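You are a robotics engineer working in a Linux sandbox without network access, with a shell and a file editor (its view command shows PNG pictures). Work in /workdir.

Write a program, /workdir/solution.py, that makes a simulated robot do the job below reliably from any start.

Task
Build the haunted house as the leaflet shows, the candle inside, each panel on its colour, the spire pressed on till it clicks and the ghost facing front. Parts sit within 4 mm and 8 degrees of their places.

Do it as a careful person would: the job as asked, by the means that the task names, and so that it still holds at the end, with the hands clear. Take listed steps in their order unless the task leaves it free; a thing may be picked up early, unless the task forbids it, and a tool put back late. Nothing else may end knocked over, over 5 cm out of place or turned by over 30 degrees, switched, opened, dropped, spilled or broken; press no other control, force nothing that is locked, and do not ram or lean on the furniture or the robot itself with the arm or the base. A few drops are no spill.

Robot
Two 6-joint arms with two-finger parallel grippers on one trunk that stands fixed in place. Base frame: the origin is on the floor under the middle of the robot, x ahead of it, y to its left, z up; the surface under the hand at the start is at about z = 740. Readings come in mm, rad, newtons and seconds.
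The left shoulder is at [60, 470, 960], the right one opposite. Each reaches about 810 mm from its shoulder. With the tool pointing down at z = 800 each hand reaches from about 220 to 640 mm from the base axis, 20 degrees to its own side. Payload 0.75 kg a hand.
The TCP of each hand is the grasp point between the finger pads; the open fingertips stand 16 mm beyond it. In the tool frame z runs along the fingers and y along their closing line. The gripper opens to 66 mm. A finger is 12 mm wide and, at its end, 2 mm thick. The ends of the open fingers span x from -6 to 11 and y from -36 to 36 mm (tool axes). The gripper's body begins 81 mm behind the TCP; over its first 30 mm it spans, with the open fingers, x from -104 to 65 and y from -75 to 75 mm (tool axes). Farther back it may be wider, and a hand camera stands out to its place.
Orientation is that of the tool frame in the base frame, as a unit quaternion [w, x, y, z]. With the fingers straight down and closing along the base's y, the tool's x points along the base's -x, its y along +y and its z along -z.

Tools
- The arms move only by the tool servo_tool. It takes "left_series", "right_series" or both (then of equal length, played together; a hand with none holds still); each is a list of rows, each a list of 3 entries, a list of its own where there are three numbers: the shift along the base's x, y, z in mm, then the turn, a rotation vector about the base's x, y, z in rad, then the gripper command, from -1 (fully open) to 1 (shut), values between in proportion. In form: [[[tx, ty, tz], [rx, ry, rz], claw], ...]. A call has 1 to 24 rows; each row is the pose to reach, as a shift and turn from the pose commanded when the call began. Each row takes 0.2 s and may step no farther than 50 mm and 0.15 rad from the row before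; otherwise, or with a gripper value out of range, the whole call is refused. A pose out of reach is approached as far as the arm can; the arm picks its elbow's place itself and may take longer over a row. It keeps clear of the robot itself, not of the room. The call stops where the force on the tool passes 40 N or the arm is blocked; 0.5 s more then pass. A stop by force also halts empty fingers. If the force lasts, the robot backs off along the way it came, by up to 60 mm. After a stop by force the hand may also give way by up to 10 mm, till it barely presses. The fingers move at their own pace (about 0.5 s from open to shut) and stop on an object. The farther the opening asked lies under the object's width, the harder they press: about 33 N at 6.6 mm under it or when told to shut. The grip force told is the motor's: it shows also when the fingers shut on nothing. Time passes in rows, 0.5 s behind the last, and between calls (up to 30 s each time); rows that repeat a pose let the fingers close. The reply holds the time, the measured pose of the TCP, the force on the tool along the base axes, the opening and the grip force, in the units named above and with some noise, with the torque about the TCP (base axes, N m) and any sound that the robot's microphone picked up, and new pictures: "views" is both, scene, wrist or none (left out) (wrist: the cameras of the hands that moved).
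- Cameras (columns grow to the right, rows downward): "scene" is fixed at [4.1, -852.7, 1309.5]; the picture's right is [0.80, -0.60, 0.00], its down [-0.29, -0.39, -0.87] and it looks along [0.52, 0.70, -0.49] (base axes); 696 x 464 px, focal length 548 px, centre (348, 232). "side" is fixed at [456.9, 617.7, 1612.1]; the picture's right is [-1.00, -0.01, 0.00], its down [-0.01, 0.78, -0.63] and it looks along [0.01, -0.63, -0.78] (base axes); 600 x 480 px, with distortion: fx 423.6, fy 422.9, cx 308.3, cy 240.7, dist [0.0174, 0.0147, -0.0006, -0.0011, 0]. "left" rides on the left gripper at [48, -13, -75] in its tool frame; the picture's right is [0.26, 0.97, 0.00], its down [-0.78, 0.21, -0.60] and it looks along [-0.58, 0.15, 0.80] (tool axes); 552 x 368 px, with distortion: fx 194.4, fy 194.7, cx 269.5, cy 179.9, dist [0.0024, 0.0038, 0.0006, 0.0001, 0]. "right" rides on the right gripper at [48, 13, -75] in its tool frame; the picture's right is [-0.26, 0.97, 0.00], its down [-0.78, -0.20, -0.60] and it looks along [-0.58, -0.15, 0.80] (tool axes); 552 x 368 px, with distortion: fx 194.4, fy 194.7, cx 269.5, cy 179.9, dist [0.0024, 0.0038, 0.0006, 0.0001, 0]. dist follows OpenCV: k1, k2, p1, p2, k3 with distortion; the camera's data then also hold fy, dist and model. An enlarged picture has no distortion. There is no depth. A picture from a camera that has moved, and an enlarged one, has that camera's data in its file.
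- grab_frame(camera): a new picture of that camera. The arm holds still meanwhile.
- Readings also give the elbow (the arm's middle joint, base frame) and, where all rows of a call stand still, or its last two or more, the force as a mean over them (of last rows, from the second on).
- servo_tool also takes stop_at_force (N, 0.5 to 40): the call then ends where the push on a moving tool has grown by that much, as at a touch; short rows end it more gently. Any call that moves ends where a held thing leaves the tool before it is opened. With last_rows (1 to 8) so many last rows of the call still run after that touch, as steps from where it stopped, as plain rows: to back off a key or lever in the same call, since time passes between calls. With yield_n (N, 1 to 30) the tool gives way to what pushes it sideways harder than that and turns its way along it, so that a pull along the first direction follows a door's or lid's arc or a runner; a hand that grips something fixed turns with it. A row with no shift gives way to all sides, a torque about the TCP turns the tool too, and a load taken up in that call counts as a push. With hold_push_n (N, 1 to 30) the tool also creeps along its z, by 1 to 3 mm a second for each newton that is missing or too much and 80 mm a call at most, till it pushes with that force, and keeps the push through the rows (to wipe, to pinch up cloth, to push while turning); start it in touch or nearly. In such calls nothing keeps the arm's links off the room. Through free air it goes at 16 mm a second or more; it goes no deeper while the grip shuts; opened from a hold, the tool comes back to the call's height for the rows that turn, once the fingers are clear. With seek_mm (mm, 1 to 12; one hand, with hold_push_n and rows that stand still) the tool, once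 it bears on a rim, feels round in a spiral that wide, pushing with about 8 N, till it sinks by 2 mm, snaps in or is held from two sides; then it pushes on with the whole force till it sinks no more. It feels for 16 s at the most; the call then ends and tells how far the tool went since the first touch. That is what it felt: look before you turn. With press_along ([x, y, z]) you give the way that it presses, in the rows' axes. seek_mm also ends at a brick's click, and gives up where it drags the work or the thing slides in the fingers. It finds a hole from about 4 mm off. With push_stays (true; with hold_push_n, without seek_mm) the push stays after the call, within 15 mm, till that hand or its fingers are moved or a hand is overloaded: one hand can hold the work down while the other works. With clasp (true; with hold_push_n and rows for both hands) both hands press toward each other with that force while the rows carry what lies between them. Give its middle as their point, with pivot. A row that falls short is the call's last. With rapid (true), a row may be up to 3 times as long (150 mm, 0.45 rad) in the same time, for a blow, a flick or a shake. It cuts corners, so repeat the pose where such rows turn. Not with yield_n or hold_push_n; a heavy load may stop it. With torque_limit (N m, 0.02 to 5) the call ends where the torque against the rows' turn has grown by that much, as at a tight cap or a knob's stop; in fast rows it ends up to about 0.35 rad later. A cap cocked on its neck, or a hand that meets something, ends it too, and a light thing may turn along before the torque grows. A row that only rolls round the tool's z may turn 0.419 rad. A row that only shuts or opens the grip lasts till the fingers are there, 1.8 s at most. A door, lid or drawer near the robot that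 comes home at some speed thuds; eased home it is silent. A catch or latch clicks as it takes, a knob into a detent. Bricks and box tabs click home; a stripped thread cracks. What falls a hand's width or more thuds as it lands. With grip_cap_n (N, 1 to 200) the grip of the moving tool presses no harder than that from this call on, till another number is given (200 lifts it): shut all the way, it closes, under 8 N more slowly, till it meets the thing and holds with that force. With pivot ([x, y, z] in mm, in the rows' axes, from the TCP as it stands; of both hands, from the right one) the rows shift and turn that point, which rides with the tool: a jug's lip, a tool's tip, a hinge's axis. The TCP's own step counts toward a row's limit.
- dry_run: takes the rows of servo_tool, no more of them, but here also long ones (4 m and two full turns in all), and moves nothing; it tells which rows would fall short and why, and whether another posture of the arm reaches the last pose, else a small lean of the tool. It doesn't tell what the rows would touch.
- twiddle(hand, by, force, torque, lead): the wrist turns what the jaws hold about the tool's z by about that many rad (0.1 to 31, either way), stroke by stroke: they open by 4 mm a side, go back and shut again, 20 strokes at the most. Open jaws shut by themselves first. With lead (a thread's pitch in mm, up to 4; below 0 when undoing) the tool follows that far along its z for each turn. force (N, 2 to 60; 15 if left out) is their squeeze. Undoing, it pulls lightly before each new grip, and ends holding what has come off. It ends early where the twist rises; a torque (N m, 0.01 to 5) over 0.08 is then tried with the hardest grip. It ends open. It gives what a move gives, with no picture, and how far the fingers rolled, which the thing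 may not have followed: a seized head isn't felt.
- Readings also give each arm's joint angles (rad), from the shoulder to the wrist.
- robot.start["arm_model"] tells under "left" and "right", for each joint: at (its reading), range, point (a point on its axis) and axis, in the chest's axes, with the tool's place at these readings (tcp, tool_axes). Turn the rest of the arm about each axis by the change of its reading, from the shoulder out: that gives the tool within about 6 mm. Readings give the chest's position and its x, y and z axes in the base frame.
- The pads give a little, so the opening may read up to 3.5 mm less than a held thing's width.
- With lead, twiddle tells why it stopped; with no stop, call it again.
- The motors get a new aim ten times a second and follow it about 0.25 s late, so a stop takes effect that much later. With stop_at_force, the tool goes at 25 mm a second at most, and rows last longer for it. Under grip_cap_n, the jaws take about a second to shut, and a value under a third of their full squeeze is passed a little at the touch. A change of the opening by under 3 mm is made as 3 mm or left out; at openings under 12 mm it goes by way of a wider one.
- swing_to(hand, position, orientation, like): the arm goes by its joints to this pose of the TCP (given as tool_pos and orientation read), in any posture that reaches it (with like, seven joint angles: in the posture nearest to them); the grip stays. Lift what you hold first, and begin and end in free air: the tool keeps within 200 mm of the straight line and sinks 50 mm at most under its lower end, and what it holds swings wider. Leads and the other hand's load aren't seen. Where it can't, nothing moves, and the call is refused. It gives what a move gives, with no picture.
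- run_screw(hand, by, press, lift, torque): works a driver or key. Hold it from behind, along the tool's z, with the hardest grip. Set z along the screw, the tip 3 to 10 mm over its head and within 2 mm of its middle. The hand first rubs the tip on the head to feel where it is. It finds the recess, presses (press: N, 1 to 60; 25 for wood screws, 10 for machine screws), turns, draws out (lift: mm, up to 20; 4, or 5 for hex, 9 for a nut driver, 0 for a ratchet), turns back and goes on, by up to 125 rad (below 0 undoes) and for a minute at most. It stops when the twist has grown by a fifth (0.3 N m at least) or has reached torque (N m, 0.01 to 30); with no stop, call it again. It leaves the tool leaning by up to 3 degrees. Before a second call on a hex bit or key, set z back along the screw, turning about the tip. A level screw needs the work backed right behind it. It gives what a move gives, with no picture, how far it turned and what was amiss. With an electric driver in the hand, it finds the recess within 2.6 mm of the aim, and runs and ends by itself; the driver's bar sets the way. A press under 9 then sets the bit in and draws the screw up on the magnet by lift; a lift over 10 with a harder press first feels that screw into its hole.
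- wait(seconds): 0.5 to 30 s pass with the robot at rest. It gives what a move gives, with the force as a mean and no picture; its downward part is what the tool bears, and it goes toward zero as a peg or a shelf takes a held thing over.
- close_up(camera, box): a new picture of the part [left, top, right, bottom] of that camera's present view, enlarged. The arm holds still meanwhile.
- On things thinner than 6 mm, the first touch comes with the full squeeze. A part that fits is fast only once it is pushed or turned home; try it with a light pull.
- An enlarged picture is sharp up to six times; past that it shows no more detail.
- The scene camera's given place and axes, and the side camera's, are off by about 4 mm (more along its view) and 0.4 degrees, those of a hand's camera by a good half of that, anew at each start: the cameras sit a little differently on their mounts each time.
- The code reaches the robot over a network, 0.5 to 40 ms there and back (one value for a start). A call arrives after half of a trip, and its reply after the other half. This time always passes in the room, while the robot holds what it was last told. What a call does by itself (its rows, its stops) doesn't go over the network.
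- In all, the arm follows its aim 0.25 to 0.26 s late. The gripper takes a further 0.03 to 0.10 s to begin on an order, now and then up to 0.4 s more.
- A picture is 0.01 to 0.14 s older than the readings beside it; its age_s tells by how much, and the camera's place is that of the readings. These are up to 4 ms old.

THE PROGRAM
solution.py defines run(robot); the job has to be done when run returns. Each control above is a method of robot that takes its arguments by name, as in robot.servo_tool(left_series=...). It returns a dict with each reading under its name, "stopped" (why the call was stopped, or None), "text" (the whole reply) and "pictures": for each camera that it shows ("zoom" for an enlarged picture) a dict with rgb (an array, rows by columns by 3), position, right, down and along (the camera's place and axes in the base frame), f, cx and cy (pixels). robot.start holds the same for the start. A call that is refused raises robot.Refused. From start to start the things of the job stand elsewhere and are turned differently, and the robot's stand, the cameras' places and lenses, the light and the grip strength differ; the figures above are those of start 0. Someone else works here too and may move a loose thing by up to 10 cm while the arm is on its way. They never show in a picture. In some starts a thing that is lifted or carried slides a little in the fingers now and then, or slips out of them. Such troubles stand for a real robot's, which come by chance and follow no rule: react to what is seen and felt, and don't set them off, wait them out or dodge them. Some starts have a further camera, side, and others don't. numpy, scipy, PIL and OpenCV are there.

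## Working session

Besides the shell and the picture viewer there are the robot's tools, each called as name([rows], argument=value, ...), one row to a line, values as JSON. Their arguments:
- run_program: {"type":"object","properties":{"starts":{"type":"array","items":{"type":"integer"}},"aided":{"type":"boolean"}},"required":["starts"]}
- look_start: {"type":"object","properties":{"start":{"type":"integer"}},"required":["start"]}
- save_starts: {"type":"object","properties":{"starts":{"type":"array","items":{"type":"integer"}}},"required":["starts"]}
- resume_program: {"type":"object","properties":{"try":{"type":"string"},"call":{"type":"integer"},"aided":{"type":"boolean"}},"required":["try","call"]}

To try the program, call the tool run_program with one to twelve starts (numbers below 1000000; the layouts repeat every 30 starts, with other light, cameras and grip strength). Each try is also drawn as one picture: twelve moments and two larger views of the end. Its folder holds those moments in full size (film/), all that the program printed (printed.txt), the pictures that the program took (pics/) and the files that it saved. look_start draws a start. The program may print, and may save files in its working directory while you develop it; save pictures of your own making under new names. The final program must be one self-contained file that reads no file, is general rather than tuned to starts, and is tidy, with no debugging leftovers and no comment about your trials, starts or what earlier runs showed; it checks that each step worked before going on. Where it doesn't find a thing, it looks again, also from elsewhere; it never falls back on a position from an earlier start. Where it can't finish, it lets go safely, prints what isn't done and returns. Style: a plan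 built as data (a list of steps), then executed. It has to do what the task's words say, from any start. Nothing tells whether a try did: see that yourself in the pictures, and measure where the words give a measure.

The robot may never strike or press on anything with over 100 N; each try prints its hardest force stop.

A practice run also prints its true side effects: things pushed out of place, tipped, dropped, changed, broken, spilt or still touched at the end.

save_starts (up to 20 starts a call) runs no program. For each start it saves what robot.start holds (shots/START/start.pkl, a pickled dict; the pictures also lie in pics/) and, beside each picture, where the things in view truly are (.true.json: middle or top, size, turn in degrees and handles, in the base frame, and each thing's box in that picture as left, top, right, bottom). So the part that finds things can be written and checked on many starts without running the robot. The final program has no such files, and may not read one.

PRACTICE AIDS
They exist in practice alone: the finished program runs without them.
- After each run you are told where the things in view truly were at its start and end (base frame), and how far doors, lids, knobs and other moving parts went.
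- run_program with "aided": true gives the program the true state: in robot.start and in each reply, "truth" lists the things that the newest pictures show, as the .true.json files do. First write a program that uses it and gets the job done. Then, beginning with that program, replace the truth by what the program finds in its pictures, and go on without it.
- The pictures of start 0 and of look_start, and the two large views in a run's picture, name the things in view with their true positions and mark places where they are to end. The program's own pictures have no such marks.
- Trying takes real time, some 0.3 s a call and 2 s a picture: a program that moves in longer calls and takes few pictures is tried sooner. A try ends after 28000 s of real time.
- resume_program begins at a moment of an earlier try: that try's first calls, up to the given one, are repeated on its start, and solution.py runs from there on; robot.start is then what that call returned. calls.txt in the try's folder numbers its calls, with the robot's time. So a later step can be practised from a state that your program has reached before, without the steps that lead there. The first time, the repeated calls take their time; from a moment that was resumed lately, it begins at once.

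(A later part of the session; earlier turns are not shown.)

```bash
cd /workdir && cat src/c_world.py src/d_see.py
```

```text
# ---------------------------------------------------------------- what is known

class Belief:
    """One Kalman filter over the errors of all arms and things."""

    def __init__(self):
        self.cover = np.zeros((0, 0))
        self.members = []

    def enrol(self, member, deviations):
        n, k = len(self.cover), len(deviations)
        self.cover = np.pad(self.cover, (0, k))
        member.span = np.arange(n, n + k)
        self.members.append(member)
        self.loosen(member.span, np.diag(np.square(deviations)))

    def fade(self, span, keep):
        self.cover[span, :] *= keep
        self.cover[:, span] *= keep

    def transform(self, span, A):
        self.cover[span, :] = A @ self.cover[span, :]
        self.cover[:, span] = self.cover[:, span] @ A.T

    def loosen(self, span, cover):
        self.cover[np.ix_(span, span)] += cover

    def correct(self, H, measured, information, noise):
        """Takes in a measured twist H x, known with this information and this further noise."""
        S = H @ self.cover @ H.T + noise
        weight = np.linalg.solve(np.eye(6) + information @ S, information)
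        lever = self.cover @ H.T
        step = lever @ weight @ measured
        self.cover = self.cover - lever @ weight @ lever.T
        self.cover = (self.cover + self.cover.T) / 2 + np.diag((0.03 * step) ** 2)
        for member in self.members:
            member.absorb(step[member.span])


class Thing:
    """A rigid thing, posed relative to its holder: the room (None), another thing or an arm."""

    def __init__(self, belief, name, model):
        self.belief, self.name, self.model = belief, name, model
        self.holder, self.local, self.placed = None, np.eye(4), False
        self.home, self.missed, self.fast = None, False, False
        belief.enrol(self, np.zeros(6))

    @property
    def pose(self):
        return self.local if self.holder is None else self.holder.pose @ self.local

    @property
    def found(self):
        return self.placed and (not isinstance(self.holder, Thing) or self.holder.found)

    def put(self, holder, local, deviations):
        self.holder, self.local, self.placed = holder, local, True
        self.belief.fade(self.span, 0)
        self.loosen(deviations)

    def loosen(self, deviations):
        """Adds doubt about its pose, given in its holder's axes; in a hand it turns about the pads."""
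        A = adjoint(inverse(self.local) @ pose(PAD if isinstance(self.holder, Arm) else self.local[:3, 3]))
        self.belief.loosen(self.span, A @ np.diag(np.square(deviations)) @ A.T)

    def hand_to(self, holder, deviations):
        self.put(holder, self.pose if holder is None else inverse(holder.pose) @ self.pose, deviations)

    def count_as(self, T):
        """Takes the one of its alike poses that is nearest to T for its pose."""
        turn = min(self.model.alike(np.eye(4)), key=lambda turn: norm(gap(self.pose @ turn, T)[3:]))
        self.local = self.local @ turn
        self.belief.transform(self.span, adjoint(inverse(turn)))

    def absorb(self, step):
        self.local = self.local @ from_twist(step)

    def jacobian(self):
        """How the filter's errors move this thing, as twists in the base frame."""
        J = np.zeros((6, len(self.belief.cover))) if self.holder is None else self.holder.jacobian()
        J[:, self.span] = adjoint(self.pose)
        return J


# ---------------------------------------------------------------- the arms

class Chain:
    """An arm's nominal kinematics: waist, shoulder, elbow, forearm roll, wrist pitch and roll."""

    def __init__(self, model, chest):
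        real = [0, 1, 3, 4, 5, 6]
        points, at = np.array(model['point']), np.array(model['at'])[real]
        self.limits = np.array(model['range'])[real]
        self.shoulder = points[1] + chest
        self.sign = np.sign(model['axis'][0][2])
        self.upper = (rot_z(self.sign * at[0]) @ rot_y(at[1])).T @ (points[3] - points[1]) * [1, 0, 1]
        self.lean = np.arctan2(self.upper[0], self.upper[2])
        self.fore = norm(points[5] - points[3])
        self.hand = norm(np.array(model['tcp']) - points[5])

    def links(self, q):
        """The tool's pose, a point on each joint's axis with the axis, and the forearm's pose."""
        s = self.sign
        A = rot_z(s * q[0])
        elbow = self.shoulder + A @ rot_y(q[1]) @ self.upper
        B = A @ rot_y(q[1] + q[2])
        wrist = elbow + B[:, 2] * self.fore
        C = B @ rot_z(s * q[3])
        R = C @ rot_y(q[4]) @ rot_z(s * q[5])
        return (pose(wrist + R[:, 2] * self.hand, R),
                np.array([self.shoulder, self.shoulder, elbow, wrist, wrist, wrist]),
                np.array([s * UP, A[:, 1], A[:, 1], s * B[:, 2], C[:, 1], s * R[:, 2]]), pose(elbow, C))

    def forward(self, q):
        return self.links(q)[0]

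    def jacobian(self, q, point):
        """The shift of a point that rides with the tool, and the tool's turn, for each joint."""
        _, pivots, axes, _ = self.links(q)
        return np.c_[np.cross(axes, point - pivots), axes].T

    def angles(self, T):
        """The joint angles for tool poses, with the elbow up and the wrist bent forward."""
        w = T[..., :3, 3] - T[..., :3, 2] * self.hand - self.shoulder
        upper, s = norm(self.upper), self.sign
        bend = np.arccos(np.clip(((w * w).sum(-1) - upper ** 2 - self.fore ** 2) / (2 * upper * self.fore), -1, 1))
        heading = np.arctan2(w[..., 1], w[..., 0])
        pitch = (np.arctan2(np.hypot(w[..., 0], w[..., 1]), w[..., 2])
                 - np.arctan2(self.fore * np.sin(bend), upper + self.fore * np.cos(bend)))
        ch, sh, cp, sp = (f(a)[..., None] for a in (heading, pitch + bend) for f in (np.cos, np.sin))
        ahead = ch * T[..., 0, :3] + sh * T[..., 1, :3]
        x, y, z = cp * ahead - sp * T[..., 2, :3], ch * T[..., 1, :3] - sh * T[..., 0, :3], sp * ahead + cp * T[..., 2, :3]
        return np.stack([s * heading, pitch - self.lean, bend + self.lean, s * np.arctan2(y[..., 2], x[..., 2]),
                         np.arccos(np.clip(z[..., 2], -1, 1)), s * np.arctan2(z[..., 1], -z[..., 0])], -1)

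    def strain(self, q):
        """How awkward postures are: stretched, near a singular wrist or twisted; inf beyond the limits."""
        bend, pitch = q[..., 2] - self.lean, q[..., 4]
        allowed = ((q > self.limits[:, 0] + 0.1) & (q < self.limits[:, 1] - [0.1, 0.06, 0.1, 0.1, 0.1, 0.1])).all(-1)
        allowed &= (bend > 0.2) & (pitch > 0.22) & (pitch < 1.85 + 0.4 * np.cos(q[..., 5]))
        cost = (np.maximum(0.8 - bend, 0) / 0.3) ** 2 + (np.maximum(0.7 - pitch, 0) / 0.3) ** 2
        return np.where(allowed, cost + 0.08 * q[..., 3] ** 2 + 0.04 * q[..., 5] ** 2, np.inf)

    def within(self, q):
        """The nearest posture that is not stretched, singular or at a limit."""
        low, high = self.limits.T + [[0.08], [-0.05]]
        low[2], low[4], high[4] = self.lean + 0.15, 0.2, 1.9 + 0.4 * np.cos(q[5])
        return np.clip(q, low, high)

    def weight(self, q):
        """Roughly the torque of the arm's own weight on each joint, in N m."""
        T, pivots, axes, _ = self.links(q)
        shoulder, elbow, wrist = pivots[1:4]
        masses = [(0.8, shoulder + 0.7 * (elbow - shoulder), 2), (0.73, elbow + 0.63 * (wrist - elbow), 4),
                  (0.9, apply(T, (-5, 0, -120)), 6)]
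        torque = np.zeros(6)
        for mass, centre, joints in masses:
            arm = centre - pivots[:joints]
            torque[:joints] += 9.81e-3 * mass * (arm[:, 0] * axes[:joints, 1] - arm[:, 1] * axes[:joints, 0])
        return torque


class Arm:
    """One arm: its readings, what it truly does, and moves that make up for its joints' friction."""

    ZERO, SAG, SLACK, STAND, MOUNT = (slice(k, k + 6) for k in range(0, 30, 6))
    SLACK_SIZE = np.array([1.2, 0.8, 0.8, 1.5, 1.5, 2.0]) * 1e-3
    STIFFNESS = np.array([210.0, 220.0, 300.0, 68.0, 70.0, 25.0])

    def __init__(self, robot, belief, side):
        self.robot, self.belief, self.side = robot, belief, side
        start = robot.start
        model = start['arm_model'][side]
        self.chain = Chain(model, np.array(start['chest position']))
        self.flank = np.sign(self.chain.shoulder[1])
        self.errors = np.zeros(30)
        belief.enrol(self, np.r_[np.array([1.2, 0.6, 0.6, 3, 3, 3]) * DEG, 0, 5e-4, 1e-3, 5e-3, 5e-3, 5e-3,
                                 self.SLACK_SIZE, spread(4, 3, 0.3, 0), spread(1.8, 1.8, 0.25, 0.25)])
        self.lens = start['pictures'][side]
        self.read(start)
        self.q = np.array(model['at'])[[0, 1, 3, 4, 5, 6]]
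        self.mount = inverse(self.chain.forward(self.q)) @ camera_pose(self.lens)
        self.command = self.chain.forward(self.q)
        self.in_step = False
        self.claw, self.held, self.held_width, self.stopped, self.clicked = -1.0, None, 0.0, None, False
        self.balance = np.zeros(3)

    # what it truly does

    def read(self, reply):
        side = self.side
        self.opening, self.grip_force = reply[side + '_opening'], reply[side + '_grip_force']
        self.force = np.array(reply.get(side + '_mean force', reply[side + '_ft_force']))
        self.q = np.array(reply[side + '_joint angles'])[[0, 1, 3, 4, 5, 6]]
        self.refine(pose(reply[side + '_tool_pos'],
                         Rotation.from_quat(np.roll(reply[side + '_orientation'], -1)).as_matrix()), 1e-3)

    def refine(self, T, angle_noise):
        """Sharpens the rounded joint readings by the tool pose that was read with them."""
        scale = np.r_[[1 / 0.1] * 3, [1 / angle_noise] * 3]
        J = self.chain.jacobian(self.q, T[:3, 3]) * scale[:, None]
        miss = gap(self.chain.forward(self.q), T) * scale
        self.q = self.q + np.linalg.solve(J.T @ J + np.eye(6) / 1e-3 ** 2, J.T @ miss)

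    def true_angles(self, q):
        e = self.errors
        return q + e[self.ZERO] + e[self.SLACK] + e[self.SAG] * self.chain.weight(q)

    def stand(self):
        return pose(self.chain.shoulder) @ from_twist(self.errors[self.STAND]) @ pose(-self.chain.shoulder)

    def pose_at(self, q):
        return self.stand() @ self.chain.forward(self.true_angles(q))

    @property
    def pose(self):
        return self.pose_at(self.q)

    def body(self, q, opening=None):
        """The posed models of the hand and the forearm at these readings."""
        hand, _, _, forearm = self.chain.links(self.true_angles(q))
        stand = self.stand()
        return [(stand @ hand, hand_model(round(self.opening if opening is None else opening))), (stand @ forearm, FOREARM)]

    @property
    def eye(self):
        """The camera's true pose in the tool frame."""
        return self.mount @ from_twist(self.errors[self.MOUNT])

    def absorb(self, step):
        self.errors += step

    def jacobian(self, of_camera=False):
        J = np.zeros((6, len(self.belief.cover)))
        joints = self.chain.jacobian(self.true_angles(self.q), np.zeros(3))
        J[:, self.span] = np.c_[joints, joints * self.chain.weight(self.q), joints, adjoint(pose(self.chain.shoulder)),
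                                adjoint(self.pose @ self.eye) * of_camera]
        return J

    def posture(self, T):
        """The readings at which the tool truly has this pose."""
        angles = self.chain.angles(inverse(self.stand()) @ T)
        return 2 * angles - self.true_angles(angles)

    def postures(self, poses):
        """Roughly the readings for many tool poses."""
        return self.chain.angles(inverse(self.stand()) @ poses) - self.errors[self.ZERO]

    def strain(self, poses):
        return self.chain.strain(self.postures(poses))

    def forearm_at(self, T):
        return self.chain.links(self.chain.angles(T))[3], FOREARM

    # moving

    def band(self, q):
        """How far each joint reads off its command while it rises (row 0) and falls (row 1)."""
        w = self.chain.weight(q)
        return 1e-3 * np.array([[-2.5, -3.2 + 1.1 * w[1], -0.5, -3 + 8 * w[3], -4.7 + 8 * w[4], -3],
                                [2.5, 5.7 + 4.9 * w[1], 13.5, 2.3 + 8 * w[3], 3.4 + 8 * w[4], 2.6]])

    def lag(self):
        """How far each joint reads off its command now."""
        J = self.chain.jacobian(self.q, self.command[:3, 3])
        scale = np.r_[1, 1, 1, 200, 200, 200]
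        lag = np.zeros(6)
        for _ in range(3):
            miss = gap(self.command, self.chain.forward(self.q - lag)) * scale
            lag += np.linalg.solve((J.T * scale ** 2) @ J + 25 * np.eye(6), (J.T * scale) @ miss)
        return lag

    def moved(self, reply):
        before = self.q
        self.read(reply)
        keep = np.exp(-np.abs(self.q - before).max() / 0.15) * 0.9
        span = self.span[self.SLACK]
        self.errors[self.SLACK] *= keep
        self.belief.fade(span, keep)
        self.belief.loosen(span, np.diag(self.SLACK_SIZE ** 2 * (1 - keep ** 2)))
        self.stopped = reply['stopped']
        self.clicked |= any(sound in reply['text'] for sound in ('snap', 'click'))
        if self.stopped:
            self.command, self.in_step = self.chain.forward(self.q), False
        if self.held and self.opening < self.held_width - 2.2:
            thing, self.held = self.held, None
            thing.hand_to(None, np.zeros(6))
            thing.placed = False
            raise Trouble(f'the {thing.name} slipped out')

    def get_in_step(self):
        """Rows count from the commanded pose, which a stop leaves unknown; a swing on the spot sets it anew."""
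        T = self.chain.forward(self.q - self.band(self.q).mean(0))
        try:
            reply = self.robot.swing_to(hand=self.side, position=T[:3, 3].tolist(), like=np.insert(self.q, 2, 0).tolist(),
                                        orientation=np.roll(Rotation.from_matrix(T[:3, :3]).as_quat(), 1).tolist())
        except self.robot.Refused:
            return
        self.command, self.in_step = T, True
        self.moved(reply)

    def play(self, commands, claws=None, **options):
        """Sends commanded tool poses as rows; False if the robot stopped them."""
        claws = [self.claw] * len(commands) if claws is None else claws
        rows, last = [], self.command
        for T, claw in zip(commands, claws):
            x = gap(last, T)
            parts = int(max(norm(x[:3]) / 48, norm(x[3:]) / 0.14)) + 1
            rows += [(between(last, T, (k + 1) / parts), claw) for k in range(parts)]
            last = T
        for first in range(0, len(rows), 20):
            series = [[*np.reshape(gap(self.command, T), (2, 3)).tolist(), float(claw)] for T, claw in rows[first:first + 20]]
            reply = self.robot.servo_tool(**{self.side + '_series': series}, **options)
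            self.command, self.claw = rows[first:first + 20][-1]
            self.moved(reply)
            if self.stopped:
                return False
        return True

    def follow(self, path, free=True, push=np.zeros(3), rest=1):
        """Leads the joints through these readings, each one ahead by its friction and by a push."""
< truncated lines 325-335 >
...and(path[k])
            wanted = np.where(ways > 0, band[0], np.where(ways < 0, band[1], np.clip(lag, band[0], band[1])))
            if k == 1 and np.abs(wanted - lag).max() > 8e-3:
                commands.append(self.chain.forward(path[0] - lag - 0.9 * (wanted - lag)))
            lag = wanted
            give = self.chain.jacobian(path[k], self.chain.forward(path[k])[:3, 3])[:3].T @ push / 1e3 / self.STIFFNESS
            commands.append(self.chain.forward(path[k] - lag + give))
        done = self.play(commands + commands[-1:] * rest)
        if free and np.abs(self.q - path[-1]).max() > 0.03:
            self.in_step = False
        return done

    def line(self, goal, step, start=None):
        """Readings along the straight line to a true pose, or None where it can't be followed."""
        q = self.q if start is None else start
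        origin = self.pose_at(q)
        x = gap(origin, goal)
        count = int(max(norm(x[:3]), norm(x[3:]) * 250) / step) + 1
        path = []
        for k in range(count):
            last, q = q, self.posture(between(origin, goal, (k + 1) / count))
            if q[2] < self.chain.lean + 0.05 or np.abs(q - last).max() > 0.5:
                return None
            path.append(q)
        return path

    def glide(self, goal, step=12.0, **options):
        path = self.line(goal, step)
        if path is None:
            raise Trouble(f'the {self.side} arm cannot follow its line')
        return self.follow(path, **options)

    def fingers(self, opening, rows=2):
        claw = float(np.clip(1 - opening / 33, -1, 1))
        self.play([self.command] * rows, [claw] * rows)


# ---------------------------------------------------------------- seeing

def camera_pose(picture):
    u, _, v = np.linalg.svd(np.c_[picture['right'], picture['down'], picture['along']])
    return pose(picture['position'], u @ v)


def sample(image, pixels):
    shape = pixels.shape[:-1]
    flat = pixels.reshape(-1, 2).astype(np.float32)
    flat = np.pad(flat, ((0, -len(flat) % 1024), (0, 0))).reshape(-1, 1024, 2)
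    values = cv2.remap(image, flat, None, cv2.INTER_LINEAR, borderMode=cv2.BORDER_REPLICATE)
    return values.reshape(flat.shape[0] * 1024, -1)[:int(np.prod(shape))].reshape(*shape, -1)


def thinned(chosen, most):
    """The numbers of the chosen ones; evenly spread where they are too many."""
    numbers = np.flatnonzero(chosen)
    return numbers[np.linspace(0, len(numbers) - 1, min(most, len(numbers))).astype(int)]


def cast(eye, rays, scenery):
    """For each ray the distance to what it meets first, that solid, its owner and its colour."""
    depth = np.where(rays[:, 2] < -0.05, (TABLE_Z - eye[2]) / np.minimum(rays[:, 2], -0.05), 1e4)
    solids, owners = np.zeros(len(rays), np.int64), np.zeros(len(rays), np.int64)
    colours = np.tile(log_colour(TABLE), (len(rays), 1))
    for owner, T, model in scenery:
        origin, local = (eye - T[:3, 3]) @ T[:3, :3], rays @ T[:3, :3]
        for solid in model.solids if aimed_at(model, origin, local).any() else ():
            near = np.flatnonzero(aimed_at(solid, origin, local))
            if len(near):
                reach, normals = solid.hit(origin, local[near])
                first = reach < depth[near]
                at = near[first]
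                depth[at], solids[at], owners[at] = reach[first], id(solid), id(owner)
                colours[at] = np.nan if solid.colour is None else solid.colour + shade(normals[first] @ T[2, :3])[:, None]
    return depth, solids, owners, colours


def aimed_at(body, origin, rays):
    """Which rays pass through the ball round a solid or a model."""
    to_middle = body.middle - origin
    tangent = to_middle @ to_middle - body.radius ** 2
    return rays @ to_middle > (np.sqrt(tangent) if tangent > 0 else -np.inf)


def shade(normal_z):
    return np.log(0.72 + 0.28 * normal_z)


class Picture:
    """An enlarged picture of a hand camera; it holds while that arm stays where it is."""

    def __init__(self, arm, data):
        self.arm, self.rgb = arm, data['rgb']
        self.f, self.centre = data['f'], np.array([data['cx'], data['cy']]) - 0.5
        self.size = np.array(self.rgb.shape[1::-1])
        self.plain = self.rgb.astype(np.float32)
        self.log = np.log(cv2.GaussianBlur(self.plain, (0, 0), 0.6) + BLACK_LEVEL)
        self.soft = cv2.blur(self.log, (5, 5))
        arm.refine(camera_pose(data) @ inverse(arm.mount), 1e-4)

    @property
    def pose(self):
        return self.arm.pose @ self.arm.eye

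    def pixels(self, seen):
        """Where points, given in the camera's frame, lie in the picture."""
        return self.centre + self.f * seen[..., :2] / np.maximum(seen[..., 2:], 1.0)

    def holds(self, pixels, margin=2):
        return ((pixels > margin) & (pixels < self.size - 1 - margin)).all(-1)

    def rays(self, pixels):
        return unit(np.c_[(pixels - self.centre) / self.f, np.ones(len(pixels))])

    def outline(self, parts, T, scenery, spacing=4.0, most=700):
        """Points on the edges that should show of these parts, which are posed in the frame T."""
        view = inverse(self.pose) @ T
        ends, ids = [], []
        for local, model in parts:
            eye = inverse(view @ local)[:3, 3]
            for solid in model.solids:
                if solid.sharp:
                    facing = np.einsum('ijk,ik->ij', solid.normals, unit(eye - solid.ends[:, 0]))
                    rim = (facing[:, 0] > 0) != (facing[:, 1] > 0)
                    crease = (facing.min(1) > 0.05) & (np.abs(np.diff(solid.normals @ (T @ local)[2, :3])[:, 0]) > 0.8)
                    ends.append(apply(local, solid.ends[rim | crease]))
                    ids += [id(solid)] * len(ends[-1])
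        ends, ids = np.concatenate(ends), np.array(ids)
        drawn = np.clip(self.pixels(apply(view, ends)), -self.size, 2 * self.size)
        lengths = np.linalg.norm(drawn[:, 1] - drawn[:, 0], axis=1)
        marks = np.arange(spacing / 2, lengths.sum(), spacing)
        which = np.searchsorted(lengths.cumsum(), marks)
        share = ((lengths.cumsum()[which] - marks) / lengths[which])[:, None]
        edges = Edges(ends[which, 0] * share + ends[which, 1] * (1 - share), unit(ends[which, 1] - ends[which, 0]), ids[which])
        pixels, _, seen = edges.drawn(self, view)
        edges = edges.only(thinned(self.holds(pixels, 4) & (seen[:, 2] > 15), 2 * most))
        if not len(edges):
            return edges
        pixels, normals, seen = edges.drawn(self, view)
        probes = (pixels + np.array([-0.3, 0.3, -2.0, 2.0])[:, None, None] * normals).reshape(-1, 2)
        scenery = scenery + [(parts, T @ local, model) for local, model in parts]
        met = cast(self.pose[:3, 3], self.rays(probes) @ self.pose[:3, :3].T, scenery)
        depth, solids, owners, colours = (a.reshape(4, len(pixels), *a.shape[1:]) for a in met)
        ground = self.pose[:3, 3] + self.rays(pixels) @ self.pose[:3, :3].T * depth[2:, :, None]
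        unknown = (solids[2:] == 0) & ((np.abs(ground[..., 0] - 460) > 190) | (np.abs(ground[..., 1]) > 600))
        beyond = sample(self.soft, pixels + np.array([-6.0, 6.0])[:, None, None] * normals) - self.arm.balance
        for k in (0, 2):
            colours[k:k + 2] = np.where((unknown & (solids[k:k + 2] == 0))[..., None], beyond, colours[k:k + 2])
        reach = np.linalg.norm(seen, axis=1)
        in_view = (solids[:2] == edges.solids).any(0) & (depth[:2].min(0) > reach - 3 - reach / self.f * 6)
        in_view &= (depth[2:] > reach - 3 - reach / self.f * 25).all(0) | (owners[2:] == id(parts)).all(0)
        edges.steps = colours[3] - colours[2]
        with np.errstate(invalid='ignore'):
            steady = np.abs(edges.steps - (colours[1] - colours[0])).max(1) < 0.45
            plain = (np.linalg.norm(edges.steps, axis=1) > 0.12) | (edges.steps.std(1) > 0.02)
            return edges.only(thinned(in_view & steady & plain, most))

    def strength(self, edges, before, after):
        """How well the colour steps from before to after agree with those that the edges should show."""
        expected = edges.steps[:, None]
        step = after - before
        light, expected_light = step.mean(-1), expected.mean(-1)
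        tint = expected - expected_light[..., None]
        tint_size = np.linalg.norm(tint, axis=-1)
        by_tint = (step * tint).sum(-1) / np.maximum(tint_size, 0.08)
        sure = np.clip(np.abs(expected_light) / 0.35 - 0.6, 0, 1)
        by_light = sure * light * np.sign(expected_light) + (1 - sure) * 0.4 * np.abs(light)
        return (2 * by_tint + by_light) / (2 * tint_size + np.abs(expected_light) + 0.15)

    def responses(self, edges, view, reach, stride):
        """The edges' strength at steps along their normals."""
        pixels, normals, _ = edges.drawn(self, view)
        count = int(np.ceil(reach / stride))
        half = max(1, int(round(1.0 / stride)))
        steps = np.arange(-count - half, count + half + 1) * stride
        spots = pixels[:, None] + steps[None, :, None] * normals[:, None]
        along = normals[:, None, ::-1] * [1, -1]
        profile = sum(sample(self.log, spots + k * along) for k in (-1.3, 0, 1.3)) / 3
        response = self.strength(edges, profile[:, :-2 * half], profile[:, 2 * half:])
        return steps[half:-half], response * self.holds(spots[:, half:-half], 1)

    def crossing(self, edges, view, near):
        """Where, close to these offsets along the normals, the colour is halfway between both sides."""
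        pixels, normals, _ = edges.drawn(self, view)
        steps = np.arange(-4, 5) * 0.5
        spots = pixels[:, None] + (near[:, None] + steps)[..., None] * normals[:, None]
        along = normals[:, None, ::-1] * [1, -1]
        profile = sum(sample(self.plain, spots + k * along) for k in (-1.3, 0, 1.3)) / 3
        change = profile[:, -1] - profile[:, 0]
        slope = np.maximum((np.diff(profile, axis=1) * change[:, None]).sum(-1), 0) ** 2 + 1e-9
        return near + (slope * (steps[1:] - 0.25)).sum(1) / slope.sum(1)

    def fit(self, parts, T, cover, scenery):
        """Fits the parts as one body, from pose T with this covariance in that frame."""
        camera = inverse(self.pose)
        edges = self.outline(parts, T, scenery)
        if len(edges) < 12:
            return Fit(T)
        J = edges.gradient(self, camera @ T)
        doubt = np.sqrt(np.einsum('ij,jk,ik->i', J, cover, J))
        reach = float(np.clip(3 * np.percentile(doubt, 80), 4, 90))
        x, prior = self.vote(edges, camera @ T, cover, reach), np.linalg.inv(cover + 1e-10 * np.eye(6))
        for turn, width in enumerate([min(max(reach / 4, 3), 10), min(max(reach / 8, 2.5), 5), 2.5, 2, 2]):
            if turn in (0, 3) and np.abs(J @ x).max() > 1.5:
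                edges = self.outline(parts, T @ from_twist(x), scenery)
                if len(edges) < 12:
                    return Fit(T)
            view = camera @ T @ from_twist(x)
            J = edges.gradient(self, view)
            steps, response = self.responses(edges, view, width + 1, 0.5)
            peaks = (response[:, 1:-1] >= response[:, :-2]) & (response[:, 1:-1] > response[:, 2:])
            rating = np.minimum(response[:, 1:-1], 0.7) * peaks * np.exp(-0.5 * (steps[1:-1] / width) ** 2)
            best = rating.argmax(1)
            power = (response[:, 1:-1] * peaks)[np.arange(len(edges)), best]
            offsets, sure = self.crossing(edges, view, steps[best + 1]), np.clip(power / 0.15 - 0.6, 0, 1)
            step = np.zeros(6)
            for _ in range(4):
                miss = offsets - J @ step
                weights = sure / (1 + (miss / (0.45 * width)) ** 2) ** 2
                information = (J.T * weights) @ J / EDGE_NOISE ** 2
                step = np.linalg.solve(information + prior, (J.T * weights) @ offsets / EDGE_NOISE ** 2 - prior @ x)
            x = to_twist(from_twist(x) @ from_twist(step))
        good = (sure > 0.4) & (np.abs(miss) < 1.3)
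        measured = x + np.linalg.lstsq(information, prior @ x, rcond=1e-9)[0]
        contrast = np.minimum((edges.steps ** 2).sum(1), 0.3) * (edges.steps.std(1) > 1e-6)
        share = np.average(good, weights=contrast + 0.01)
        return Fit(T @ from_twist(x), measured, information, share, int(good.sum()), float(x @ prior @ x), edges, good)

    def vote(self, edges, view, cover, reach):
        """The twist, among those that the covariance allows, that lays most edges on the picture's."""
        J = edges.gradient(self, view)
        few = thinned(np.ones(len(edges)), 220)
        stride = max(1.0, reach / 30)
        steps, response = self.responses(edges.only(few), view, reach * 1.3, stride)
        response = np.clip(response, -0.15, 0.45).astype(np.float32)
        values, vectors = np.linalg.eigh(cover)
        root = vectors * np.sqrt(np.maximum(values, 0))
        lever = J[few] @ root
        random = np.random.default_rng(1)
        guesses = np.zeros((1, 6))
        for blur, size in ((reach / 8, 1.2), (reach / 14, 0.45), (reach / 28, 0.2), (0, 0.07)):
            table = cv2.dilate(response, np.ones((1, 2 * int(blur / stride) + 1), np.uint8))
            trials = np.r_[guesses, np.repeat(guesses, 2400 // len(guesses), 0) + size * random.normal(size=(2400, 6))]
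            at = np.rint((trials @ lever.T - steps[0]) / stride).astype(int).clip(0, len(steps) - 1)
            scores = table[np.arange(len(few)), at].mean(1) - 0.002 * (trials ** 2).sum(1)
            guesses = trials[np.argsort(-scores)[:24]]
        return root @ guesses[0]


EDGE_NOISE = 1.5


@dataclass
class Edges:
    points: np.ndarray
    directions: np.ndarray
    solids: np.ndarray
    steps: np.ndarray = None    # the change of colour across each one

    def __len__(self):
        return len(self.points)

    def only(self, which):
        return Edges(*(None if a is None else a[which] for a in vars(self).values()))

    def drawn(self, picture, view):
        """Their pixels, their normals in the picture and their places in the camera's frame."""
        seen = apply(view, self.points)
        pixels = picture.pixels(seen)
        along = unit(picture.pixels(seen + 0.1 * self.directions @ view[:3, :3].T) - pixels)
        return pixels, along[:, ::-1] * [-1, 1], seen

    def gradient(self, picture, view):
        """How a twist of the thing moves each edge along its normal, in pixels."""
        _, normals, seen = self.drawn(picture, view)
        g = picture.f / seen[:, 2:] * np.c_[normals, -(normals * seen[:, :2]).sum(1) / seen[:, 2]] @ view[:3, :3]
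        return np.c_[g, np.cross(self.points, g)]


@dataclass
class Fit:
    pose: np.ndarray
    twist: np.ndarray = None
    information: np.ndarray = None
    share: float = 0.0
    count: int = 0
    surprise: float = 0.0
    edges: Edges = None
    good: np.ndarray = None

    @property
    def sound(self):
        return self.share >= 0.55 and self.count >= 20
```

```bash
cd /workdir && sed -n 322,340p src/c_world.py; cat src/e_scene.py src/f_move.py
```

```text
    def follow(self, path, free=True, push=np.zeros(3), rest=1):
        """Leads the joints through these readings, each one ahead by its friction and by a push."""
        lag = self.lag()
        if not self.in_step:
            band = self.band(self.q)
            lag = np.clip(lag, band[0], band[1]) if free else lag
            self.command = self.chain.forward(self.q - lag)
        path = np.array([self.q] + list(path))
        ways, commands = np.zeros(6), []
        for k in range(1, len(path)):
            ahead = path[min(k + 2, len(path) - 1)] - path[k - 1]
            ways = np.where(np.abs(ahead) > 6e-4, np.sign(ahead), ways)
            band = self.band(path[k])
            wanted = np.where(ways > 0, band[0], np.where(ways < 0, band[1], np.clip(lag, band[0], band[1])))
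            if k == 1 and np.abs(wanted - lag).max() > 8e-3:
                commands.append(self.chain.forward(path[0] - lag - 0.9 * (wanted - lag)))
            lag = wanted
            give = self.chain.jacobian(path[k], self.chain.forward(path[k])[:3, 3])[:3].T @ push / 1e3 / self.STIFFNESS


# ---------------------------------------------------------------- the scene

class Space:
    """Obstacles: some posed models, a floor, the robot's stand and the leaflet leaning back behind the things."""

    def __init__(self, posed, floor=TABLE_Z, back=np.inf):
        self.points = np.concatenate([np.zeros((0, 3))] + [apply(T, model.cloud) for T, model in posed]).T
        self.broad = [(inverse(T), solid) for T, model in posed for solid in model.solids if solid.radius > 60]
        self.floor, self.back = floor, back

    def leeway(self, poses, model):
        """How far a model in these poses keeps from the floor, the leaflet and the robot's stand and shoulders."""
        x, y, z = (poses[..., k, :3] @ model.corners.T + poses[..., k, 3:] for k in range(3))
        rooms = [z - self.floor, self.back - x + 0.52 * (z - TABLE_Z), np.maximum(x - 180, z - 865),
                 np.maximum(np.hypot(x - 60, np.abs(y) - 470) - 85, z - 1005), x - 60 + 1000 * (model is FOREARM)]
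        return np.min(rooms, axis=0).min(-1)

    def clearance(self, body, enough=15.0):
        """How far these posed models keep from the obstacles; at most enough."""
        least = enough
        for T, model in body:
            corners = apply(T, model.corners)
            low, high = corners.min(0), corners.max(0)
            least = min(least, self.leeway(T, model))
            near = ((self.points > low[:, None] - least) & (self.points < high[:, None] + least)).all(0)
            if near.any():
                near = T[:3, :3].T @ (self.points[:, near] - T[:3, 3:])
                for solid in model.solids:
                    close = (np.abs(near - solid.middle[:, None]) < solid.half[:, None] + least).all(0)
                    if close.any():
                        least = min(least, solid.distance(near[:, close].T).min())
                for view, solid in self.broad:
                    least = min(least, solid.distance(apply(view, corners)).min())
            if least < 0:
                break
        return least


TABLE_X, TABLE_Y = (185, 740), (-680, 680)
FIT_NOISE = spread(0.15, 0.15, 0.06, 0.06)
IN_RACK = spread(0.7, 0.4, 1.5, 2)


class Scene:
    """The arms and the things, and looking at them."""

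    def __init__(self, robot):
        self.robot, self.belief = robot, Belief()
        self.arms = [Arm(robot, self.belief, side) for side in ('left', 'right')]
        self.things = {name: Thing(self.belief, name, model) for name, model in kit().items()}
        self.floor, self.front, self.back = TABLE_Z + 145, TABLE_X[0], np.inf
        for rack, parts in RACKED.items():
            for name, place in parts.items():
                self.things[name].put(self.things[rack], pose(place), IN_RACK)

    def other(self, arm):
        return self.arms[arm is self.arms[0]]

    def present(self, but=()):
        return [thing for thing in self.things.values() if thing.found and thing not in but]

    def family(self, thing):
        """The thing and all that rides on it."""
        children = [child for child in self.things.values() if child.placed and child.holder is thing]
        return [thing] + [member for child in children for member in self.family(child)]

    def parts(self, thing):
        """The models of a thing's family, posed in its frame."""
        frame = inverse(thing.pose)
        return [(frame @ member.pose, member.model) for member in self.family(thing)]

    def space(self, but=(), more=()):
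        """The obstacles that stand still."""
        standing = [(thing.pose, thing.model) for thing in self.present(but) if thing.holder not in self.arms]
        return Space(standing + list(more), self.floor, self.back)

    def scenery(self, viewer, but=()):
        other = self.other(viewer)
        return ([(thing, thing.pose, thing.model) for thing in self.present(but)] + [(other, *limb) for limb in other.body(other.q)]
                + [(viewer, viewer.pose, fingers_model(round(viewer.opening)))])

    def picture(self, arm, points=None):
        """A picture of this hand's camera, enlarged on these points up to some three pixels a millimetre."""
        lens = arm.lens
        size = np.array(lens['rgb'].shape[1::-1])
        low, high = np.zeros(2), size
        if points is not None:
            seen = apply(inverse(arm.pose @ arm.eye), points)
            pixels = np.clip([lens['cx'], lens['cy']] + lens['f'] * seen[:, :2] / np.maximum(seen[:, 2:], 5), 0, size)
            least = max(1 / 6, lens['f'] / max(seen[:, 2].mean(), 5) / 3)
            extent = size * min(max(((np.ptp(pixels, axis=0) + 16) / size).max(), least), 1)
            low = np.clip((pixels.min(0) + pixels.max(0) - extent) / 2, 0, size - extent)
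            high = low + extent
        box = [int(round(v)) for v in (*low, *high)]
        return Picture(arm, self.robot.close_up(camera=arm.side, box=box)['pictures']['zoom'])

    def relation(self, picture, thing):
        """How the filter's errors move the thing against the camera, in its own frame."""
        return adjoint(inverse(thing.pose)) @ (thing.jacobian() - picture.arm.jacobian(of_camera=True))

    def fit(self, picture, thing, laden=False):
        """Fits a thing, alone or with all that rides on it, within what is believed."""
        H, count = self.relation(picture, thing), None if laden else 1
        cover = H @ self.belief.cover @ H.T + np.diag(4 * FIT_NOISE ** 2)
        return picture.fit(self.parts(thing)[:count], thing.pose, cover, self.scenery(picture.arm, self.family(thing)[:count]))

    def take(self, picture, thing, fit):
        """Takes a fit into the filter. A model's size is a little off, which tells most along the view."""
        points = fit.edges.points[fit.good]
        middle, size = points.mean(0), max(4 * points.std(0).max(), 10)
        ray = middle - (inverse(thing.pose) @ picture.pose)[:3, 3]
        noise = np.diag(FIT_NOISE ** 2 + np.r_[0, 0, 0, [(0.4 / size) ** 2] * 3])
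        noise[:3, :3] += np.outer(ray, ray) * (0.3 / size) ** 2
        shift = adjoint(pose(middle))
        self.belief.correct(self.relation(picture, thing), fit.twist, fit.information,
                            shift @ noise @ shift.T * (1 + 10 * max(0.95 - fit.share, 0)) ** 2)

    def measure(self, picture, thing, strict=False):
        """Fits a thing in a picture and, if it fits where it is believed to be, takes the result in."""
        fit = self.fit(picture, thing)
        if fit.sound and fit.surprise < 30 and fit.share > 0.8 * strict:
            self.take(picture, thing, fit)
            return True
        return False


# ---------------------------------------------------------------- getting about

LEVERS = np.array([560.0, 560.0, 460.0, 330.0, 330.0, 330.0])
MARGIN = 22.0
STEPS = np.array([step for step in itertools.product((-1, 0, 1), repeat=3) if any(step)])


def joint_line(start, goal, step):
    count = int(norm((goal - start) * LEVERS) / step) + 1
    return list(np.linspace(start, goal, count + 1)[1:])


def lift(q):
    """A change of the joints that raises the hand."""
    return np.array([0, -1, 0.35, 0, 0.4 * np.cos(q[3]), 0])


@functools.lru_cache(None)
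def views():
    """Ways to look at a point: each line of sight, and the tool's axes for a dozen ways to hold the camera on it."""
    angles = np.array(list(itertools.product(range(0, 360, 15), (10, 22, 35, 48, 62, 76)))) * DEG
    sights = np.array([tool_axes(heading, np.pi / 2 - slope) for heading, slope in angles])
    holds = np.array([rot_z(roll) @ rot_y(pitch) @ rot_x(aside)
                      for roll in (-0.7, 0, 0.7) for pitch, aside in ((0.08, 0), (0.26, 0), (0.17, -0.45), (0.17, 0.45))])
    return sights[:, :, 2], sights[:, None] @ holds


class Mover:
    """Takes the arms through free air, and finds places to look from."""

    def __init__(self, scene):
        self.scene = scene
        self.random = np.random.default_rng(2)

    def laden(self, arm, q):
        """The arm's posed models, with what it holds."""
        body = arm.body(q)
        return body + [(body[0][0] @ arm.held.local, arm.held.model)] if arm.held else body

    def space_for(self, arm, more=()):
        other = self.scene.other(arm)
        return self.scene.space(more=self.laden(other, other.q) + list(more))

    def escape(self, arm, start, space):
        """Readings that lead from a posture out into free air, never nearer to anything than at first; or None."""
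        T, first = arm.pose_at(start), space.clearance(self.laden(arm, start), MARGIN + 4)
        queue, seen = [(0, (0, 0, 0), first, [start])], {(0, 0, 0)}
        while queue and len(seen) < 900:
            _, cell, room, path = heapq.heappop(queue)
            if room >= MARGIN + 4:
                return path
            for step in set(map(tuple, cell + STEPS)) - seen:
                seen.add(step)
                shift = 10.0 * np.array(step)
                q = arm.chain.within(arm.posture(pose(shift) @ T))
                room = space.clearance(self.laden(arm, q), MARGIN + 4)
                if room > min(first - 1.5, 12) and norm((q - path[-1]) * LEVERS) < 150:
                    heapq.heappush(queue, (0.12 * norm(shift) + 0.06 * shift @ (T[:3, 2] - UP) - room, step, room, path + [q]))
        return None

    def cross(self, arm, start, goal, space):
        """Corners of a way between two postures in free air, or None; a tree grows from each until they meet."""
        def advance(a, b):
            for q in joint_line(a, b, 20):
                if space.clearance(self.laden(arm, q), MARGIN) < MARGIN:
                    break
                a = q
            return a

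        def grow(tree, target):
            branch = min(tree, key=lambda branch: norm((branch[-1] - target) * LEVERS))
            tree.append(branch + [advance(branch[-1], target)])
            return tree[-1]

        trees = [[start]], [[goal]]
        for k in range(300):
            size = min(0.012 * k, 0.4) * self.random.random()
            near = start + (goal - start) * self.random.choice([0, 1, self.random.random()])
            target = near + size * (self.random.uniform(0, 3) * lift(near) + self.random.normal(size=6) * (k > 8))
            one = grow(trees[k % 2], arm.chain.within(target) if k else start)
            two = grow(trees[1 - k % 2], one[-1])
            if np.allclose(one[-1], two[-1]):
                rest = two + one[-2::-1] if k % 2 else one + two[-2::-1]
                corners = [rest.pop(0)]
                while rest:
                    far = next((n for n in range(len(rest) - 1, 0, -1) if np.allclose(advance(corners[-1], rest[n]), rest[n])), 0)
                    corners, rest = corners + [rest[far]], rest[far + 1:]
                return corners
        return None

    def way(self, arm, goal):
        """Readings that lead to the goal without touching anything, closer together near obstacles; or None."""
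        space = self.space_for(arm)
        back = space.clearance(self.laden(arm, goal), 1) >= 1 and self.escape(arm, goal, space)
        out = back and self.escape(arm, arm.q, space)
        corners = out and self.cross(arm, out[-1], back[-1], space)
        if not corners:
            return None
        path = [q for a, b in zip(corners, corners[1:]) for q in joint_line(a, b, 21)]
        path = [q for k, q in enumerate(path, 1 - len(path)) if k % 2 == 0 or space.clearance(self.laden(arm, q), 30) < 30]
        return out[1:] + path + back[-2::-1]

    def go(self, arm, goal):
        """Goes to these readings; False if there is no free way."""
        for _ in range(3):
            path = self.way(arm, goal)
            if path is None:
                return False
            if arm.follow(path):
                if not arm.in_step:
                    arm.get_in_step()
                return True
        raise Trouble(f'the {arm.side} arm was stopped on its way')

    def travel(self, arm, goal, alone=False):
        """Goes to these readings; the other arm makes way if it has to and may."""
        if not self.go(arm, goal):
            if alone:
                raise Trouble(f'the {arm.side} arm finds no free way')
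            self.park(self.scene.other(arm))
            self.travel(arm, goal, alone=True)

    def park(self, arm):
        home = pose((330, arm.flank * 430, 1080), tool_axes(0, 0.15))
        self.travel(arm, arm.posture(home), alone=True)

    def make_way(self, arm, postures):
        """Parks the other arm if it is near this arm's coming postures."""
        other = self.scene.other(arm)
        space = Space(self.laden(other, other.q))
        if any(space.clearance(arm.body(q), 60) < 60 for q in postures):
            self.park(other)

    def vantage(self, arm, points, distance, slope=40, bias=None, unlike=(), obstacles=(), through=()):
        """Readings from which the hand's camera sees these points well, or None.

        It prefers to look down by the slope (degrees), along lines with a low bias, from postures unlike the given
        ones. It keeps clear of further obstacles, and the things named in through do not count as hiding the points.
        """
        sights, axes = views()
        reaches = distance * np.array([0.7, 1.0, 1.35, 1.8])
        eyes = points.mean(0) - sights[:, None] * reaches[:, None]
        poses = np.tile(np.eye(4), (*eyes.shape[:2], axes.shape[1], 1, 1))
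        poses[..., :3, :3] = axes[:, None]
        poses[..., :3, 3] = eyes[:, :, None] - (axes @ arm.eye[:3, 3])[:, None]
        q = arm.chain.angles(poses)
        cost = 0.6 * arm.strain(poses) + 1.5 * np.abs(np.log(reaches / distance))[:, None]
        cost += ((np.arcsin(-sights[:, 2]) / DEG - slope) / 30)[:, None, None] ** 2
        cost += np.linalg.norm((q - arm.q) * LEVERS, axis=-1) / 2500
        if bias:
            cost += bias(sights)[:, None, None]
        for posture in unlike:
            cost += 3 * np.exp(-((q - posture) ** 2 @ [6, 6, 3, 1, 1.5, 1]))
        space = self.space_for(arm, obstacles)
        open_ = np.isfinite(cost)
        cost[open_] += np.where(space.leeway(poses[open_], hand_model(round(arm.opening))) > 35, 0, np.inf)
        cameras = poses[open_] @ arm.eye
        seen = (points - cameras[:, None, :3, 3]) @ cameras[:, :3, :3]
        u, v = (seen[..., :2] / np.maximum(seen[..., 2:], 1)).transpose(2, 0, 1)
        cost[open_] += 4 * ((np.abs(u) > 1.3) | (v < -0.85) | (v > -0.2)).mean(1)
        scenery = [entry for entry in self.scene.scenery(arm, through) if entry[0] is not arm]
        scenery += [(None, T, model) for T, model in obstacles]
        traced = set()
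        for _ in range(400):
            best = np.unravel_index(cost.argmin(), cost.shape)
            if not np.isfinite(cost[best]):
                return None
            if best[:2] in traced:
                posture = arm.posture(poses[best])
                if space.clearance(self.laden(arm, posture), 35) >= 35:
                    return posture
                cost[best] = np.inf
            else:
                traced.add(best[:2])
                rays = points - eyes[best[:2]]
                cost[best[:2]] += 6 * (cast(eyes[best[:2]], unit(rays), scenery)[0] < np.linalg.norm(rays, axis=1) - 4).mean()
        return None

    def watch(self, arm, points, distance, **wishes):
        """Goes to a vantage; False if there is none to be reached."""
        posture = self.vantage(arm, points, distance, **wishes)
        return posture is not None and self.go(arm, posture)
```

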